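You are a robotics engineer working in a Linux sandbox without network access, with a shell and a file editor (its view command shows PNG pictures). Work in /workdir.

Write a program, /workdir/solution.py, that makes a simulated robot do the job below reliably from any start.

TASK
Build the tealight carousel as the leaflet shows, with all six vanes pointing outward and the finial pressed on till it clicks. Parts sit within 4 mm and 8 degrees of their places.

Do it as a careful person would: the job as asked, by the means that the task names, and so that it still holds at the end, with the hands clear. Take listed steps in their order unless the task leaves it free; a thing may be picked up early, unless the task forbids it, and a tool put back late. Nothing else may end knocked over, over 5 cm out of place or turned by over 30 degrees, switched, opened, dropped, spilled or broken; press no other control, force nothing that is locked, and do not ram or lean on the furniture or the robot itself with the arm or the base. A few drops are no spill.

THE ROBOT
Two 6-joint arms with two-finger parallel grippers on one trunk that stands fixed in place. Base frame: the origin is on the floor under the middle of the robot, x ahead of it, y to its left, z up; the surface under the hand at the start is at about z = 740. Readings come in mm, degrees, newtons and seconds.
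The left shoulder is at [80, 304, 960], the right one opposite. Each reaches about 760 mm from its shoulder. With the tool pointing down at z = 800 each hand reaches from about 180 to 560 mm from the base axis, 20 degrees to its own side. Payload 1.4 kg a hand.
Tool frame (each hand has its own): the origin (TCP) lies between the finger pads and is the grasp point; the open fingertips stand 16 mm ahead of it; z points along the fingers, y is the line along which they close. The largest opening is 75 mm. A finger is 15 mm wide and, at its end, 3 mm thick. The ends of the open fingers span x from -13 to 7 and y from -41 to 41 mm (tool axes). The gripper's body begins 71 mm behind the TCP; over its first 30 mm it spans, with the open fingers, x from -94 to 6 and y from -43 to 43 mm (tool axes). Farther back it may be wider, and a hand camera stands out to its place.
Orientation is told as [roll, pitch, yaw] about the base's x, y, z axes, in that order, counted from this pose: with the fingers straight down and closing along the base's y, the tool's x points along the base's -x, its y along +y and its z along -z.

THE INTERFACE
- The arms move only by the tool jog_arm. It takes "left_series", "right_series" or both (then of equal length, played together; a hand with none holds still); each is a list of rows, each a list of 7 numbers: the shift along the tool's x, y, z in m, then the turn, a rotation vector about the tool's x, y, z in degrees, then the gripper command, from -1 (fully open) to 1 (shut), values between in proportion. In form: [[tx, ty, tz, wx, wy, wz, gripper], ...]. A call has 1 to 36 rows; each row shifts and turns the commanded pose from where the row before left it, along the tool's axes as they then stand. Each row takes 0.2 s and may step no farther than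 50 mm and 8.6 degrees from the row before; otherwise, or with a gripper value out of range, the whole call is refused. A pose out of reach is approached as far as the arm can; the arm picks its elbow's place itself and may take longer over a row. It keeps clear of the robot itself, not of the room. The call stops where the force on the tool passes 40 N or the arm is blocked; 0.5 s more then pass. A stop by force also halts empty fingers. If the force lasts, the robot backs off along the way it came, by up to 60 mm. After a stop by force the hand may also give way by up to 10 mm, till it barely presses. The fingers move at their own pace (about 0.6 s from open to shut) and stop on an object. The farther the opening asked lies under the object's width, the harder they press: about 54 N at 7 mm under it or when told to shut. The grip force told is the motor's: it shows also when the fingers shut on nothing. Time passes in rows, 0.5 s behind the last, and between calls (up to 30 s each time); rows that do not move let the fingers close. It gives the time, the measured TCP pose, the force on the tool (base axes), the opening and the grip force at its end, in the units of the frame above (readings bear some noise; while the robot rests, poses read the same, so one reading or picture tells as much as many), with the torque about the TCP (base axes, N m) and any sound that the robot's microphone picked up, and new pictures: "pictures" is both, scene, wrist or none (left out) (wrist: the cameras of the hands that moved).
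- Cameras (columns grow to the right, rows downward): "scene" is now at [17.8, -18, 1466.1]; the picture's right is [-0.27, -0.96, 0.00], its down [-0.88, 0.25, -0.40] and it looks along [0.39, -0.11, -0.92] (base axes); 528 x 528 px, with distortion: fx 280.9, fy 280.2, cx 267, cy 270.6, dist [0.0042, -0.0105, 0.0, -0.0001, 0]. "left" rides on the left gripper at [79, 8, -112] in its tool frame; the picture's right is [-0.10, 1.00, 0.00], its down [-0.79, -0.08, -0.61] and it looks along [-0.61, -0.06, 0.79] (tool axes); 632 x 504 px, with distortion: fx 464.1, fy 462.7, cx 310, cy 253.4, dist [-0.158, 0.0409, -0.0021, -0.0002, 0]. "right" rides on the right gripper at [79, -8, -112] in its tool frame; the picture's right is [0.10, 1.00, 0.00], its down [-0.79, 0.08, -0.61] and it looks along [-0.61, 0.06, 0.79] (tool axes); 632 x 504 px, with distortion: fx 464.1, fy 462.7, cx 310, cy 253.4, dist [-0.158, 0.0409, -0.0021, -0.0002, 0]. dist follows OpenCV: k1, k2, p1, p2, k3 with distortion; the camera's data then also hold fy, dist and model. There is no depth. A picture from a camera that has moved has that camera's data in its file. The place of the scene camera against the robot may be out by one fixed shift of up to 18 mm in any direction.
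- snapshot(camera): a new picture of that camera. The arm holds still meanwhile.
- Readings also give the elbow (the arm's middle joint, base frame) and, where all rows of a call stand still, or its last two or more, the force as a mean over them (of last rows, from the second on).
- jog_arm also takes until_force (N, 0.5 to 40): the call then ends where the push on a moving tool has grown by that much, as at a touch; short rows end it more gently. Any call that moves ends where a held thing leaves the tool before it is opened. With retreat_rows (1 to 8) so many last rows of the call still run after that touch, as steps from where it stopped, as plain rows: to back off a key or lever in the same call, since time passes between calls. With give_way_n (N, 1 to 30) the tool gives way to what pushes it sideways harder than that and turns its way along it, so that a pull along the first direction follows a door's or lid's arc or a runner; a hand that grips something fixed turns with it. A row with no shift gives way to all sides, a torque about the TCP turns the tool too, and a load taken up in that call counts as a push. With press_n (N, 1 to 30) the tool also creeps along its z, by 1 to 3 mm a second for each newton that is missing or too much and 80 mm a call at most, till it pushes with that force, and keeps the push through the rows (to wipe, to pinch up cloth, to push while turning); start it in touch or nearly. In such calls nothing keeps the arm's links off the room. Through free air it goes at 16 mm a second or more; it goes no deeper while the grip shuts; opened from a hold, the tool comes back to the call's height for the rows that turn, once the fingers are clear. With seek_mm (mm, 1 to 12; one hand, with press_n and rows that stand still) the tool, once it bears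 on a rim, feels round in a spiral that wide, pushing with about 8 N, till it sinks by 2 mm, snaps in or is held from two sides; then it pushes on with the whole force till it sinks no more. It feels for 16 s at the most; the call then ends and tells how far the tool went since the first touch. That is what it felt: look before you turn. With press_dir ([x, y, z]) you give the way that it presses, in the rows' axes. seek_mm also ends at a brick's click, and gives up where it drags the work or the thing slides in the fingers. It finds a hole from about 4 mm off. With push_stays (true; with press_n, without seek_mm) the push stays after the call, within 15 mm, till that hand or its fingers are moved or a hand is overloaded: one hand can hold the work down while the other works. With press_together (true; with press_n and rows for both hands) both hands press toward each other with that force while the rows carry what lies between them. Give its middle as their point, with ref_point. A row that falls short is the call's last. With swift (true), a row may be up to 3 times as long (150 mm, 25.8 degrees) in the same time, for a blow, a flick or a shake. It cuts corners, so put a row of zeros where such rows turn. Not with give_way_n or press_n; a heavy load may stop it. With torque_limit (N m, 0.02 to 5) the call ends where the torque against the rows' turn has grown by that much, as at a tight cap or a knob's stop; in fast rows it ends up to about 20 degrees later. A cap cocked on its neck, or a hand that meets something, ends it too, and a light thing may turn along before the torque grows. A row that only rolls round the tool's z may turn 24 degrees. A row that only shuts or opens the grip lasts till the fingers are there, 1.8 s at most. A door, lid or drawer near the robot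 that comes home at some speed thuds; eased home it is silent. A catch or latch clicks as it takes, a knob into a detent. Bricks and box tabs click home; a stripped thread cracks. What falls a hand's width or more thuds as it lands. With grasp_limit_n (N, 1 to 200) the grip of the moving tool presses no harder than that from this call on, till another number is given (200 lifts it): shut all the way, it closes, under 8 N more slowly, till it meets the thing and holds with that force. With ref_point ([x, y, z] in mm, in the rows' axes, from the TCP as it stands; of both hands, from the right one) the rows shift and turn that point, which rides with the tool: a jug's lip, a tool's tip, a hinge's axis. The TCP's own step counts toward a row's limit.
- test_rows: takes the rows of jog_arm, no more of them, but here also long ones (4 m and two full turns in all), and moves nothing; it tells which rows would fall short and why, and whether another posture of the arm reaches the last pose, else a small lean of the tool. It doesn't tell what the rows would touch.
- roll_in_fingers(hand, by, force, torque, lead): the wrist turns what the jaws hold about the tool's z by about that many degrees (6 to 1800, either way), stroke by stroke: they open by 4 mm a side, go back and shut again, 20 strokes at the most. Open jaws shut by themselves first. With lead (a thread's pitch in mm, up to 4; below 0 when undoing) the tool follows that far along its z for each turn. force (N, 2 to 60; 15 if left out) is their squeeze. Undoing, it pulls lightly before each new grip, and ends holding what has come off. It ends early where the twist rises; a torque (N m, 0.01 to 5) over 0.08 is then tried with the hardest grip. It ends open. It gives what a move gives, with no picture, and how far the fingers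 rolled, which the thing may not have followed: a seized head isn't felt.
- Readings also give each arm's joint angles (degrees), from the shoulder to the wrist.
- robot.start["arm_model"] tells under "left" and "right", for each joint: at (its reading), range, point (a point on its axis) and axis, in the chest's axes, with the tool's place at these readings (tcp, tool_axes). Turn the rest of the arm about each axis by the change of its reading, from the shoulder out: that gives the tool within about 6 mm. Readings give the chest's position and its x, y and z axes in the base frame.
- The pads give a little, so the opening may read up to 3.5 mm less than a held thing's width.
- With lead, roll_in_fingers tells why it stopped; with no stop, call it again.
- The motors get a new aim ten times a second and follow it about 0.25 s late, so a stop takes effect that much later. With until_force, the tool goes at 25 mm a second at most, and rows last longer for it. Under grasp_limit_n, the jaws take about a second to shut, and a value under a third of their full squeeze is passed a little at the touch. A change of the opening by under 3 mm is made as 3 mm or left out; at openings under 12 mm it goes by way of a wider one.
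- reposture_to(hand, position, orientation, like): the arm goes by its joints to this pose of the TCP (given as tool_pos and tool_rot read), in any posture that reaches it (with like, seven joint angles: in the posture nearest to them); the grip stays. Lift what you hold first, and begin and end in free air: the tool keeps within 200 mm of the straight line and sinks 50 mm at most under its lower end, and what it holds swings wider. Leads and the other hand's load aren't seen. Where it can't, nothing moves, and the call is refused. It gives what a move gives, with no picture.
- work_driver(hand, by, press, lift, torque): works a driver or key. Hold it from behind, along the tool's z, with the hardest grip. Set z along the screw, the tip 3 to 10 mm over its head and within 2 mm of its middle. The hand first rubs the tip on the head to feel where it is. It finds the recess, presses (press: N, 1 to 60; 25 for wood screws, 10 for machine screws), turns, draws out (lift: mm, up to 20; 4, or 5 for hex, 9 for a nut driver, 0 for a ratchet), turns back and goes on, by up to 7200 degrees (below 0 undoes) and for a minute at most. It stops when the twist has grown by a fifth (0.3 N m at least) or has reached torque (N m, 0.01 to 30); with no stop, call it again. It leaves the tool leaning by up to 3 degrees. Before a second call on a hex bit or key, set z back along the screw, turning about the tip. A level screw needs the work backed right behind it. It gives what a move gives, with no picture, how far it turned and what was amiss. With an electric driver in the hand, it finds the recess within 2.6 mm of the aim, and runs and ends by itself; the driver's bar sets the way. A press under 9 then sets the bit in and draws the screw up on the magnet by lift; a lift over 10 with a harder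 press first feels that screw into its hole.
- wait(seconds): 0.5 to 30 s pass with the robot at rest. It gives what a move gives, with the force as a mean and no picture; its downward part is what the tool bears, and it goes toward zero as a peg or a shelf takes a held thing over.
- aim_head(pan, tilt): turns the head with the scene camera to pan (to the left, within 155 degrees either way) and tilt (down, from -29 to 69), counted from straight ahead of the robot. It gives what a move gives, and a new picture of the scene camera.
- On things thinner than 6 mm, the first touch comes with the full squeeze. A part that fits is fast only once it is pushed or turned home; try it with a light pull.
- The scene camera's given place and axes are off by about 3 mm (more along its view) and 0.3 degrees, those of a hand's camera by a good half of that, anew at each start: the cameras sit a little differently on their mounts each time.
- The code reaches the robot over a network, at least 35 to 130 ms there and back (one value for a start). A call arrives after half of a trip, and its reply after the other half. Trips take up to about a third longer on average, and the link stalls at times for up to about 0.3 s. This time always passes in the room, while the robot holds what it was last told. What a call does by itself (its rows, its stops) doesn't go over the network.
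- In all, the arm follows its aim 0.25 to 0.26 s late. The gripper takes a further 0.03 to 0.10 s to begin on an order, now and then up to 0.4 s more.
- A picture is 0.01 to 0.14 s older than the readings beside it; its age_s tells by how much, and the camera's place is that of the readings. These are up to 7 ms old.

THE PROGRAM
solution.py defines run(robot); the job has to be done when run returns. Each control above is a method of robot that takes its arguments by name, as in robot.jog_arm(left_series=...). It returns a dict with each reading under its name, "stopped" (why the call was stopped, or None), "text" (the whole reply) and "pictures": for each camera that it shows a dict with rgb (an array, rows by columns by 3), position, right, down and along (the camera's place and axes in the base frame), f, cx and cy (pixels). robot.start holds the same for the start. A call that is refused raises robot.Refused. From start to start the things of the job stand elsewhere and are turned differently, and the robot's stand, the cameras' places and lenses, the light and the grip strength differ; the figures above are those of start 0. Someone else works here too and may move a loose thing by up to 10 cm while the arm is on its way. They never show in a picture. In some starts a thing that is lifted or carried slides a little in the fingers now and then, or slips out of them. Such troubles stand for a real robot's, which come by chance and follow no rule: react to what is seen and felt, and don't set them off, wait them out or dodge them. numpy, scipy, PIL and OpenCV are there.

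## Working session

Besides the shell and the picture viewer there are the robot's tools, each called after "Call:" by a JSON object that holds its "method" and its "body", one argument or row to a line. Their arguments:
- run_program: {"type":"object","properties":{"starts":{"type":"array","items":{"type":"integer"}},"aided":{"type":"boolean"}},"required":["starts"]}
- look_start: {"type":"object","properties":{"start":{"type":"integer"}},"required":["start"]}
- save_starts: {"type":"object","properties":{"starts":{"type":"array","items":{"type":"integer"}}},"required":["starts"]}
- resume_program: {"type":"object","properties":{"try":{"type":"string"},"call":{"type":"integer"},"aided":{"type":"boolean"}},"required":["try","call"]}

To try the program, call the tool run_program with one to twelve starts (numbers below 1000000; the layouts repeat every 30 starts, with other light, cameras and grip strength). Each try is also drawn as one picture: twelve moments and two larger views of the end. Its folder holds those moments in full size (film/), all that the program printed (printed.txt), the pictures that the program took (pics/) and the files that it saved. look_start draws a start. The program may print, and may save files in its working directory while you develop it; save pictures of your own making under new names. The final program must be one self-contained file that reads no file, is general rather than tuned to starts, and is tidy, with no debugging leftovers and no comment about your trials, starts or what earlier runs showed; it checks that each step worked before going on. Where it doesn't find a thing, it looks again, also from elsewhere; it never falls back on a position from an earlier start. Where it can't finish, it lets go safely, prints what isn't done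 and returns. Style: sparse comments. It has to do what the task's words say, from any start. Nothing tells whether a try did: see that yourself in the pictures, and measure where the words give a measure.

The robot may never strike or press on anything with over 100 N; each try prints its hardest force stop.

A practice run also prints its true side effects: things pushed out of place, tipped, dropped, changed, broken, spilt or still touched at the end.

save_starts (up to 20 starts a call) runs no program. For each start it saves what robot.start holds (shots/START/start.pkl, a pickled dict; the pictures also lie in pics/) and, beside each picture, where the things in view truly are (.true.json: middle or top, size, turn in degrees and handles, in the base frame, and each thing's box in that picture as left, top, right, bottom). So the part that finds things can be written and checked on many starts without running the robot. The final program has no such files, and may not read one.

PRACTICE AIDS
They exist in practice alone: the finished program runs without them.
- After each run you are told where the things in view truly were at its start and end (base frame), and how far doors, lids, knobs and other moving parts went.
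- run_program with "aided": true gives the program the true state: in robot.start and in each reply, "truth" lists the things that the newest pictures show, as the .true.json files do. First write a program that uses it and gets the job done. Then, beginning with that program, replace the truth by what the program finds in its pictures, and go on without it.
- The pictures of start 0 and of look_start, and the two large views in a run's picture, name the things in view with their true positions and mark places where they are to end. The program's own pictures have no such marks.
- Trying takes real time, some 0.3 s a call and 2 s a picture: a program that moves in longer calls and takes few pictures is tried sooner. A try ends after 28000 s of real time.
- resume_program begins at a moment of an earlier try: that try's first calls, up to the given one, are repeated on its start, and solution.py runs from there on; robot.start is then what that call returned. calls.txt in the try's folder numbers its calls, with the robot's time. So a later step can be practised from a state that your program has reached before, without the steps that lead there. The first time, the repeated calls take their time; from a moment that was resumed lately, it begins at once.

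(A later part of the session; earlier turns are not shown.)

View /workdir/my/a.png

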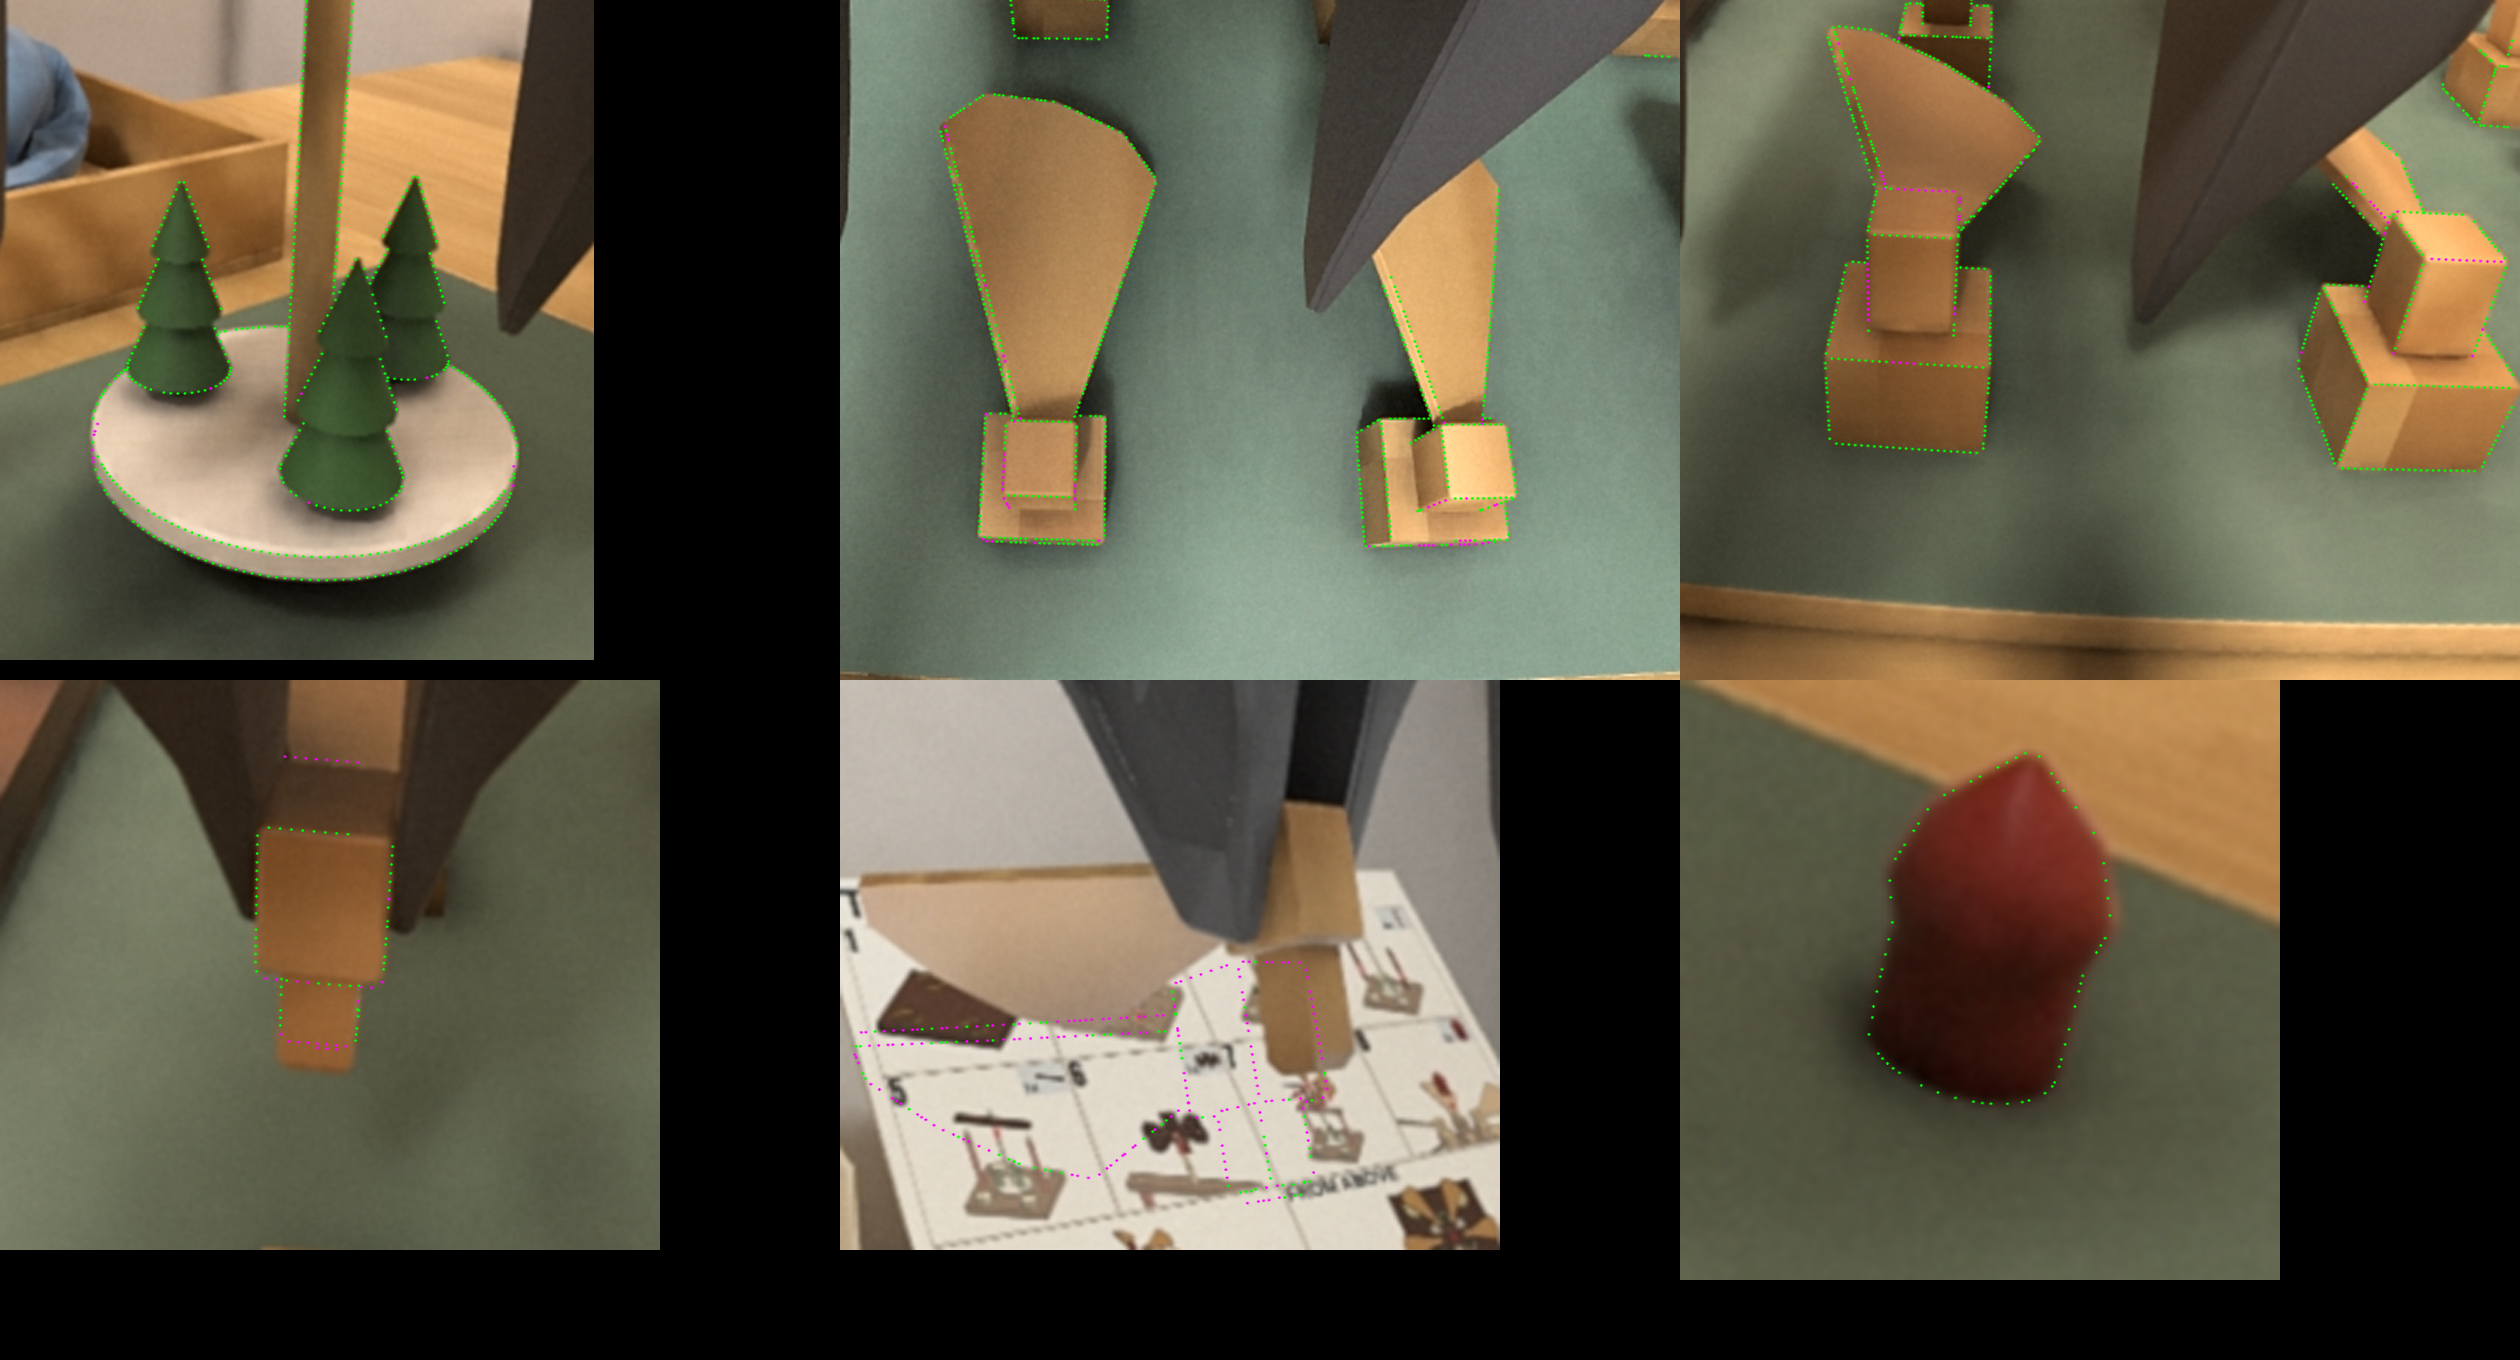

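```bash
cd /workdir && ls -la . src my runs && cat src/kin.py && cat src/vision.py
```

```text
.:
total 40
drwxr-xr-x  8 agent agent 4096 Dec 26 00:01 .
drwxr-xr-x 22 root  root  4096 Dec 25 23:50 ..
drwxr-xr-x  2 agent agent 4096 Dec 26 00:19 my
drwxr-xr-x  2 agent agent 4096 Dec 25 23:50 pics
drwxr-xr-x  7 agent agent 4096 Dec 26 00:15 runs
drwxr-xr-x 32 agent agent 4096 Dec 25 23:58 shots
-rw-r--r--  1 agent agent 4613 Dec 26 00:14 solution.py
drwxr-xr-x  2 agent agent 4096 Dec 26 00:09 src
drwxr-xr-x  3 agent agent 4096 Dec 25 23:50 start0

my:
total 20044
drwxr-xr-x 2 agent agent    4096 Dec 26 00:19 .
drwxr-xr-x 8 agent agent    4096 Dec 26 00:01 ..
-rw-r--r-- 1 agent agent 2536318 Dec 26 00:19 a.png
-rw-r--r-- 1 agent agent 2545073 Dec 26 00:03 b.png
-rwxr-xr-x 1 agent agent     205 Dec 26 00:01 build.sh
-rw-r--r-- 1 agent agent    5089 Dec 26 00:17 dev.py
-rw-r--r-- 1 agent agent    2814 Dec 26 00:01 explore1.py
-rw-r--r-- 1 agent agent    2052 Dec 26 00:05 explore2.py
-rw-r--r-- 1 agent agent    4331 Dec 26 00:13 explore3.py
-rw-r--r-- 1 agent agent    1572 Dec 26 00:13 explore4.py
-rw-r--r-- 1 agent agent    1749 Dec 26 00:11 fitbase.py
-rw-r--r-- 1 agent agent    1017 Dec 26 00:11 fitbase2.py
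-rw-r--r-- 1 agent agent     416 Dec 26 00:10 fitbase3.py
-rw-r--r-- 1 agent agent     590 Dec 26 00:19 fitcommon.py
-rw-r--r-- 1 agent agent    2188 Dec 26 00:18 fitparts.py
-rw-r--r-- 1 agent agent    3621 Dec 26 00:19 fitparts2.py
-rw-r--r-- 1 agent agent    3371 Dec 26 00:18 models.py
-rw-r--r-- 1 agent agent  334314 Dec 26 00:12 poses004.pkl
-rw-r--r-- 1 agent agent     771 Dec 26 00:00 reach.py
-rw-r--r-- 1 agent agent 1685759 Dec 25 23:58 s0_zoom.png
-rw-r--r-- 1 agent agent     598 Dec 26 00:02 sheet.py
-rw-r--r-- 1 agent agent 2747800 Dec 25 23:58 sheet0.png
-rw-r--r-- 1 agent agent 2729198 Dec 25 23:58 sheet1.png
-rw-r--r-- 1 agent agent 2685059 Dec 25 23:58 sheet2.png
-rw-r--r-- 1 agent agent 2664873 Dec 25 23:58 sheet3.png
-rw-r--r-- 1 agent agent 2495569 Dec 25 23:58 sheet4.png
-rw-r--r-- 1 agent agent    1107 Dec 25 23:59 tab.py

runs:
total 28
drwxr-xr-x 7 agent agent 4096 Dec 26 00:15 .
drwxr-xr-x 8 agent agent 4096 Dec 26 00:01 ..
drwxr-xr-x 4 agent agent 4096 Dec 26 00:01 003_start0
drwxr-xr-x 4 agent agent 4096 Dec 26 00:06 004_start0
drwxr-xr-x 4 agent agent 4096 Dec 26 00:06 004_start2
drwxr-xr-x 4 agent agent 4096 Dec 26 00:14 005_start2
drwxr-xr-x 4 agent agent 4096 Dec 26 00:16 006_start2

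src:
total 32
drwxr-xr-x 2 agent agent  4096 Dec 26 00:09 .
drwxr-xr-x 8 agent agent  4096 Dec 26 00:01 ..
-rw-r--r-- 1 agent agent  3037 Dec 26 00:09 kin.py
-rw-r--r-- 1 agent agent 17888 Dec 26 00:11 vision.py
import math
import time

import cv2
import numpy as np
from scipy.spatial import ConvexHull
from scipy.spatial.transform import Rotation

DOWN = np.diag([-1.0, 1.0, -1.0])


def unit(v):
    v = np.asarray(v, float)
    return v / np.linalg.norm(v)


def rot(vec):
    return cv2.Rodrigues(np.asarray(vec, float))[0]


def rotvec(R):
    return Rotation.from_matrix(R).as_rotvec()


def rx(deg):
    return rot([math.radians(deg), 0, 0])


def ry(deg):
    return rot([0, math.radians(deg), 0])


def rz(deg):
    return rot([0, 0, math.radians(deg)])


def pose(R=None, p=(0, 0, 0)):
    T = np.eye(4)
    if R is not None:
        T[:3, :3] = R
    T[:3, 3] = p
    return T


def inv(T):
    return pose(T[:3, :3].T, -T[:3, :3].T @ T[:3, 3])


def apply(T, pts):
    return np.asarray(pts, float) @ T[:3, :3].T + T[:3, 3]


def read_pose(reply, side):
    roll, pitch, yaw = reply[side + "_tool_rot"]
    return pose(rz(yaw) @ ry(pitch) @ rx(roll) @ DOWN, reply[side + "_tool_pos"])


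class Chain:
    """Kinematics of one arm in the base frame; angles in degrees."""

    JOINTS = [0, 1, 3, 4, 5, 6]

    def __init__(self, start, side):
        m = start["arm_model"][side]
        chest = np.array(start["chest position"], float)
        self.q0 = np.array(m["at"], float)[self.JOINTS]
        self.lo, self.hi = np.array(m["range"], float)[self.JOINTS].T
        self.points = np.array(m["point"], float)[self.JOINTS] + chest
        self.axes = np.array([unit(m["axis"][j]) for j in self.JOINTS])
        u, _, vt = np.linalg.svd(np.array(m["tool_axes"], float).T)
        self.home = pose(u @ vt, np.array(m["tcp"], float) + chest)

    def frames(self, q):
        T = np.eye(4)
        points, axes = [], []
        for a, p, d in zip(self.axes, self.points, np.radians(q - self.q0)):
            points.append(T[:3, :3] @ p + T[:3, 3])
            axes.append(T[:3, :3] @ a)
            R = rot(a * d)
            T = T @ pose(R, p - R @ p)
        return T @ self.home, np.array(points), np.array(axes)

    def fk(self, q):
        return self.frames(np.asarray(q, float))[0]

    def jacobian(self, q):
        T, points, axes = self.frames(np.asarray(q, float))
        return T, np.vstack([np.cross(axes, T[:3, 3] - points).T, axes.T])

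    def ik(self, goal, q=None):
        """Joint angles for a tool pose, or None where it is out of reach."""
        q = np.array(self.q0 if q is None else q, float)
        weight = np.array([1, 1, 1, 200, 200, 200.0])
        for _ in range(40):
            T, J = self.jacobian(q)
            e = np.r_[goal[:3, 3] - T[:3, 3], rotvec(goal[:3, :3] @ T[:3, :3].T)] * weight
            if np.linalg.norm(e) < 0.02:
                return q
            J = J * weight[:, None]
            step = np.degrees(np.linalg.solve(J.T @ J + 20 * np.eye(6), J.T @ e))
            q = np.clip(q + step * min(1, 25 / np.abs(step).max()), self.lo, self.hi)
        return None

    def margin(self, q):
        return -1.0 if q is None else float(min((q - self.lo).min(), (self.hi - q).min()))
# Cues: how the colour changes towards the inside of an outline.
PLAIN, LIGHTER, DARKER, REDDER = (0, 0, 0), (1, 1, 1), (-1, -1, -1), (1, -1, 0)


class Shape:
    """Sharp edges, turned flanks and convex solids of a part, in its own frame."""

    def __init__(self, step=1.5):
        self.step = step
        self.marks = np.zeros((0, 9))
        self.flanks = np.zeros((0, 8))
        self.solids, self.corners, self.paints = [], [], []

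    def mark(self, pts, tangents, cue):
        rows = np.c_[pts, np.broadcast_to(tangents, pts.shape), np.broadcast_to(cue, pts.shape)]
        self.marks = np.vstack([self.marks, rows])

    def line(self, a, b, cue=PLAIN):
        a, b = np.asarray(a, float), np.asarray(b, float)
        n = max(1, int(np.linalg.norm(b - a) / self.step) - 1)
        self.mark(a + np.outer(np.arange(1, n + 1) / (n + 1), b - a), unit(b - a), cue)

    def outline(self, pts, cue=PLAIN):
        for a, b in zip(pts, np.roll(pts, -1, axis=0)):
            self.line(a, b, cue)

    def circle(self, r, z, at=(0, 0), cue=PLAIN):
        n = max(16, int(2 * math.pi * r / self.step))
        a = np.arange(n) * 2 * math.pi / n
        self.mark(np.c_[at[0] + r * np.cos(a), at[1] + r * np.sin(a), np.full(n, z)], np.c_[-np.sin(a), np.cos(a), 0 * a], cue)

    def solid(self, pts, paint=None):
        planes = np.unique(np.round(ConvexHull(pts).equations, 4), axis=0)
        self.solids.append(planes)
        self.corners.append(np.asarray(pts, float))
        self.paints.append(paint)

    def prism(self, low, high, paint=None, edges="low high side"):
        self.solid(np.vstack([low, high]), paint)
        if "low" in edges:
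            self.outline(low)
        if "high" in edges:
            self.outline(high)
        if "side" in edges:
            for a, b in zip(low, high):
                self.line(a, b)

    def box(self, xs, ys, zs, paint=None, edges="low high side", turn=0):
        self.prism(rectangle(xs, ys, zs[0], turn), rectangle(xs, ys, zs[1], turn), paint, edges)

    def turned(self, profile, paint=None, rims=(), at=(0, 0), cue=PLAIN, flanks=True):
        """A body of revolution from (radius, height) pairs; rims lists the corners that show as circles."""
        a = np.arange(14) * math.pi / 7
        for (r0, z0), (r1, z1) in zip(profile, profile[1:]):
            if z1 - z0 < 0.01:
                continue
            self.solid([(at[0] + r * math.cos(t), at[1] + r * math.sin(t), z) for r, z in ((r0, z0), (r1, z1)) for t in a], paint)
            if flanks:
                n = max(1, int((z1 - z0) / self.step))
                t = (np.arange(n) + 0.5) / n
                rows = np.c_[np.tile(at, (n, 1)), z0 + t * (z1 - z0), r0 + t * (r1 - r0), np.tile([(r1 - r0) / (z1 - z0), *cue], (n, 1))]
                self.flanks = np.vstack([self.flanks, rows])
        for k in rims:
            self.circle(*profile[k], at)

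    def edges(self, eye):
        """Rows of point, direction and cue for the edges as seen from the eye."""
        x, y, z, r, slope = self.flanks[:, :5].T
        dx, dy = eye[0] - x, eye[1] - y
        c = (r + slope * (eye[2] - z)) / np.maximum(np.hypot(dx, dy), 1e-6)
        rows = [self.marks]
        for sign in (-1, 1):
            a = np.arctan2(dy, dx) + sign * np.arccos(np.clip(c, -1, 1))
            tangents = sign * np.c_[slope * np.cos(a), slope * np.sin(a), np.ones(len(a))]
            rows.append(np.c_[x + r * np.cos(a), y + r * np.sin(a), z, tangents, self.flanks[:, 5:]][np.abs(c) < 0.97])
        return np.vstack(rows)

    def hides(self, eye, pts, swell=-0.12):
        """Which of the points lie behind this shape's solids."""
        hidden = np.zeros(len(pts), bool)
        rays = pts - eye
        length = np.linalg.norm(rays, axis=1)
        for planes, corners in zip(self.solids, self.corners):
            middle = corners.mean(0)
            radius = np.linalg.norm(corners - middle, axis=1).max() + max(swell, 0)
            along = rays @ (middle - eye) / length
            near = np.nonzero(~hidden & (np.sum((middle - eye) ** 2) - along ** 2 < radius ** 2))[0]
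            if not len(near):
                continue
            gap = planes[:, :3] @ eye + planes[:, 3] - swell
            rate = rays[near] @ planes[:, :3].T
            t = -gap / np.where(np.abs(rate) < 1e-9, 1e-9, rate)
            enter = np.where(rate < 0, t, 0).max(1)
            leave = np.where(rate >= 0, t, 1).min(1)
            hidden[near[np.maximum(enter, 0) < np.minimum(leave, 1)]] = True
        return hidden


def rectangle(xs, ys, z, turn=0):
    return np.array([(xs[0], ys[0], z), (xs[1], ys[0], z), (xs[1], ys[1], z), (xs[0], ys[1], z)], float) @ rz(turn).T


class Picture:
    """A camera picture with its lens and its colour gradients."""

    def __init__(self, data):
        self.rgb = np.asarray(data["rgb"])
        self.height, self.width = self.rgb.shape[:2]
        self.focal = np.array([data["f"], data.get("fy", data["f"])], float)
        self.centre = np.array([data["cx"], data["cy"]], float)
        self.dist = np.zeros(5) if data.get("dist") is None else np.asarray(data["dist"], float)
        u, _, vt = np.linalg.svd(np.array([data["right"], data["down"], data["along"]], float).T)
        self.read = pose(u @ vt, data["position"])
        self.soft = cv2.GaussianBlur(self.rgb.astype(np.float32), (0, 0), 0.7)
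        self.gradients = None

    def project(self, pts):
        """Pixels of points in the camera frame, and which of them fall in the picture."""
        depth = np.maximum(pts[..., 2], 1.0)
        x, y = pts[..., 0] / depth, pts[..., 1] / depth
        r2 = x * x + y * y
        k1, k2, p1, p2, k3 = self.dist
        k = 1 + r2 * (k1 + r2 * (k2 + r2 * k3))
        uv = np.stack([x * k + 2 * p1 * x * y + p2 * (r2 + 2 * x * x), y * k + 2 * p2 * x * y + p1 * (r2 + 2 * y * y)], -1)
        uv = uv * self.focal + self.centre
        inside = (uv[..., 0] > 3) & (uv[..., 0] < self.width - 4) & (uv[..., 1] > 3) & (uv[..., 1] < self.height - 4)
        return uv, inside & (pts[..., 2] > 20) & (r2 < 2.2)

    def rays(self, uv):
        K = np.array([[self.focal[0], 0, self.centre[0]], [0, self.focal[1], self.centre[1]], [0, 0, 1]])
        xy = cv2.undistortPointsIter(np.asarray(uv, float).reshape(-1, 1, 2), K, self.dist, None, None, (3, 20, 1e-6))
        return np.c_[xy.reshape(-1, 2), np.ones(len(xy))]

    def edge_strength(self, uv, normals, cues):
        """How much more the colour changes across than along the given edges, from 0 to 1."""
        if self.gradients is None:
            tone = cv2.GaussianBlur(np.log(self.soft + 25), (0, 0), 0.7)
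            self.gradients = cv2.Sobel(tone, -1, 1, 0, scale=1 / 8), cv2.Sobel(tone, -1, 0, 1, scale=1 / 8)
        uv = uv.astype(np.float32)
        gx, gy = (cv2.remap(g, uv[..., 0], uv[..., 1], cv2.INTER_LINEAR) for g in self.gradients)
        nx, ny = (normals[:, k, None].astype(np.float32) for k in (0, 1))
        across, along = gx * nx + gy * ny, gx * ny - gy * nx
        net = np.maximum(np.sqrt((across ** 2).sum(-1)) - 1.5 * np.sqrt((along ** 2).sum(-1)) - 0.004, 0)
        return net / (net + 0.03) * ((across * cues.astype(np.float32)).sum(-1) >= 0)

    def find_edges(self, uv, normals, cues, reach):
        """Offset along the normal to the likeliest edge at each point, and its weight."""
        half = int(math.ceil(reach)) + 2
        steps = np.arange(-half, half + 0.1, 0.5)
        tangents = normals[:, ::-1] * [1, -1]
        profile = 0
        for side in (-1.5, 0, 1.5):
            grid = ((uv + side * tangents)[:, None] + steps[None, :, None] * normals[:, None]).astype(np.float32)
            profile = profile + cv2.remap(self.soft, grid[..., 0], grid[..., 1], cv2.INTER_CUBIC, borderMode=cv2.BORDER_REPLICATE) / 3
        change = profile[:, 2:] - profile[:, :-2]
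        slope = np.linalg.norm(change, axis=2)
        ratio = (change / (profile[:, 1:-1] + 25))[:, 1:-1]
        contrast = np.linalg.norm(ratio, axis=2) * ((ratio * cues[:, None]).sum(2) >= 0)
        a, b, c = slope[:, :-2], slope[:, 1:-1], slope[:, 2:]
        offset = steps[2:-2] + 0.25 * (a - c) / np.minimum(a - 2 * b + c, -1e-6) * ((b > a) & (b >= c))
        weight = np.clip((contrast - 0.012) / (contrast + 0.03), 0, 1) * ((b > a) & (b >= c) & (b > 2.2) & (np.abs(offset) <= reach))
        best = np.argmax(weight * np.exp(-(offset / (0.9 * reach)) ** 2), axis=1)
        rows = np.arange(len(uv))
        return offset[rows, best], weight[rows, best]


def twist(T):
    return np.r_[T[:3, 3], rotvec(T[:3, :3])]


def nudged(T, delta):
    return T @ pose(rot(delta[3:]), delta[:3])


class Fit:
    """Poses of hands and parts, adjusted together until their edges match the pictures."""

    def __init__(self):
        self.poses, self.free, self.shapes, self.blockers = {}, [], {}, []
        self.views, self.ties, self.scores, self.evidence = [], [], {}, {}

    def add(self, name, T, shape=None, spread=None, parent=None):
        """A body; with spread (mm x3, degrees x3, its own axes) it may move that far against its parent."""
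        self.poses[name] = T.copy()
        if shape is not None:
            self.shapes[name] = shape
        if spread is not None:
            self.free.append(name)
            self.tie(name, parent, T if parent is None else inv(self.poses[parent]) @ T, spread)

    def tie(self, name, parent, relative, spread):
        self.ties.append((name, parent, inv(relative), 1 / np.r_[spread[:3], np.radians(spread[3:])]))

    def block(self, name, shape, swell=1.0):
        self.blockers.append((name, shape, swell))

    def view(self, picture, carrier, mount):
        self.views.append((picture, carrier, mount))

    def camera(self, view):
        return self.poses[view[1]] @ view[2]

    def samples(self, view, name, spacing=3.0):
        """The visible edge points of a body, thinned out to an even spacing in the picture."""
        eye, T = self.camera(view)[:3, 3], self.poses[name]
        marks = self.shapes[name].edges(apply(inv(T), eye))
        uv, normals, ok = self.imaged(view, name, marks)
        keep = np.nonzero(ok)[0]
        for other, shape, swell in [(n, s, -0.12 if n == name else 0.3) for n, s in self.shapes.items()] + self.blockers:
            if len(keep) and (other != name or swell < 0):
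                back = inv(self.poses[other])
                keep = keep[~shape.hides(apply(back, eye), apply(back @ T, marks[keep, :3]), swell)]
        cells = np.floor(uv[keep] / spacing) @ [2, 4000] + (np.abs(normals[keep, 0]) > 0.7)
        return marks[keep[np.unique(cells, return_index=True)[1]]]

    def imaged(self, view, name, marks):
        T = inv(self.camera(view)) @ self.poses[name]
        uv, ok = view[0].project(apply(T, marks[:, :3]))
        along = view[0].project(apply(T, marks[:, :3] + 0.1 * marks[:, 3:6]))[0] - uv
        size = np.linalg.norm(along, axis=1)
        return uv, along[:, ::-1] * [1, -1] / np.maximum(size, 1e-9)[:, None], ok & (size > 0.02)

    def indexed(self):
        return {name: 6 * k for k, name in enumerate(self.free)}

    def prior(self):
        index = self.indexed()
        H, g = np.zeros((6 * len(index),) * 2), np.zeros(6 * len(index))
        for tie in self.ties:
            miss, J = self.tie_rows(tie, index)
            H += J.T @ J
            g += J.T @ miss
        return H, g

    def step(self, delta):
        for name, k in self.indexed().items():
            self.poses[name] = nudged(self.poses[name], delta[k:k + 6])

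    def search(self, names=None, views=None):
        """Coarse match: patches of edges vote over their shifts, and the poses that suit them best are taken."""
        index = self.indexed()
        H, g = self.prior()
        for (number, name), (Hb, gb) in self.evidence.items():
            if names is not None and name not in names:
                H = H + Hb
        cover = np.linalg.inv(H)
        patches = []
        for view in self.views if views is None else views:
            for name in self.shapes if names is None else names:
                marks = self.samples(view, name, 4.0) if name in self.shapes else []
                if len(marks) < 8:
                    continue
                marks = marks[::1 + len(marks) // 320]
                uv, normals, _ = self.imaged(view, name, marks)
                size = np.clip(np.ptp(uv, axis=0).max() / 3.5, 30, 80)
                cells = np.floor((uv - uv.min(0)) / size) @ [1, 100]
                for cell in np.unique(cells):
                    own = cells == cell
                    middle = np.tile(marks[own].mean(0), (2, 1))
                    J = self.edge_rows(view, name, middle, np.zeros((2, 2)), np.eye(2), index)[1]
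                    reach = int(np.clip(2.8 * np.sqrt(np.diag(J @ cover @ J.T).max()), 4, 48))
                    span = np.arange(-reach, reach + 1.0)
                    shifts = np.stack(np.meshgrid(span, span), -1).reshape(-1, 1, 2)
                    votes = view[0].edge_strength(uv[own] + shifts, normals[own], marks[own, 6:]).sum(1)
                    patches.append((J, reach, votes.reshape(len(span), -1).astype(np.float32)))
        if not patches:
            return self
        root = np.linalg.cholesky(cover)
        axes = root @ np.linalg.svd(np.vstack([p[0] for p in patches]) @ root, full_matrices=False)[2].T[:, :18]
        random = np.random.default_rng(0)
        best = np.zeros((1, axes.shape[1]))
        gain = np.sqrt(np.mean([np.sum((J @ axes) ** 2, axis=0) for J, _, _ in patches], axis=0))
        for blur in (None, 4, 3, 2, 2, 1, 1, 0, 0):
            jitter = 1.0 if blur is None else np.minimum((blur + 0.8) / np.maximum(gain, 1e-6), 0.5)
            count = 6000 if blur is None else 1800
            tries = np.vstack([best, best[random.integers(len(best), size=count)] + jitter * random.normal(size=(count, len(gain)))])
            score = -0.25 * (tries ** 2).sum(1)
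            for J, reach, votes in patches:
                if blur != 0:
                    width = 4 if blur is None else blur
                    votes = cv2.GaussianBlur(cv2.dilate(votes, np.ones((width + 1 | 1,) * 2, np.uint8)), (0, 0), 0.5 * width)
                at = (tries @ (J @ axes).T + reach).astype(np.float32)
                score += cv2.remap(votes, at[None, :, 0], at[None, :, 1], cv2.INTER_LINEAR)[0]
            best = tries[np.argsort(-score)[:200 if blur is None or blur > 2 else 60]]
        self.step(axes @ best[0])
        return self

    def solve(self, reaches=(3, 2.5, 2, 1.5), names=None):
        """Fine match of the named bodies' edges, each within so many pixels."""
        index = self.indexed()
        for turn, reach in enumerate(reaches):
            if turn % 2 == 0:
                sets = [(k, name, self.samples(view, name)) for k, view in enumerate(self.views)
                        for name in self.shapes if names is None or name in names]
                sets = [s for s in sets if len(s[2]) > 3]
            found = []
            for k, name, marks in sets:
                uv, normals, _ = self.imaged(self.views[k], name, marks)
                offset, weight = self.views[k][0].find_edges(uv, normals, marks[:, 6:], reach)
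                found.append((uv + offset[:, None] * normals, normals, weight))
            for _ in range(2):
                H, g = self.prior()
                self.scores, self.evidence = {}, {}
                for (k, name, marks), (goal, normals, weight) in zip(sets, found):
                    miss, J = self.edge_rows(self.views[k], name, marks, goal, normals, index)
                    w = weight / (1 + (miss / (0.4 * reach)) ** 2) ** 2 / max(1.0, 0.4 * reach) ** 2
                    self.evidence[k, name] = J.T @ (J * w[:, None]), J.T @ (miss * w)
                    H += self.evidence[k, name][0]
                    g += self.evidence[k, name][1]
                    self.scores[k, name] = int(np.sum((np.abs(miss) < 0.8) & (weight > 0.25))), len(miss)
                self.step(np.linalg.solve(H, g))
        self.cover = np.linalg.inv(H)
        return self

    def edge_rows(self, view, name, marks, goal, normals, index):
        picture, carrier, mount = view
        T = inv(self.camera(view)) @ self.poses[name]
        seen = apply(T, marks[:, :3])
        uv = picture.project(seen)[0]
        grad = np.stack([((picture.project(seen + 0.01 * e)[0] - uv) * normals).sum(1) * 100 for e in np.eye(3)], 1)
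        J = np.zeros((len(marks), 6 * len(index)))
        if name in index:
            own = grad @ T[:3, :3]
            J[:, index[name]:index[name] + 6] += np.c_[own, np.cross(marks[:, :3], own)]
        if carrier in index:
            own = grad @ mount[:3, :3].T
            J[:, index[carrier]:index[carrier] + 6] -= np.c_[own, np.cross(apply(mount, seen), own)]
        return ((goal - uv) * normals).sum(1), J

    def tie_rows(self, tie, index):
        name, parent, back, weight = tie
        relative = self.poses[name] if parent is None else inv(self.poses[parent]) @ self.poses[name]
        error = back @ relative
        J = np.zeros((6, 6 * len(index)))
        own = np.eye(6)
        own[:3, :3] = error[:3, :3]
        if name in index:
            J[:, index[name]:index[name] + 6] = own
        if parent in index:
            J[:, index[parent]:index[parent] + 6] = -own @ adjoint(inv(relative))
        return -twist(error) * weight, J * weight[:, None]

    def match(self, name, view=None):
        """The share of a body's visible edge points that were found, and their number."""
        hits, count = np.sum([(0, 0)] + [s for (k, n), s in self.scores.items() if n == name and view in (None, k)], axis=0)
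        return hits / max(count, 1), count


def adjoint(T):
    R, (x, y, z) = T[:3, :3], T[:3, 3]
    return np.block([[R, np.array([[0, -z, y], [z, 0, -x], [-y, x, 0]]) @ R], [np.zeros((3, 3)), R]])
```

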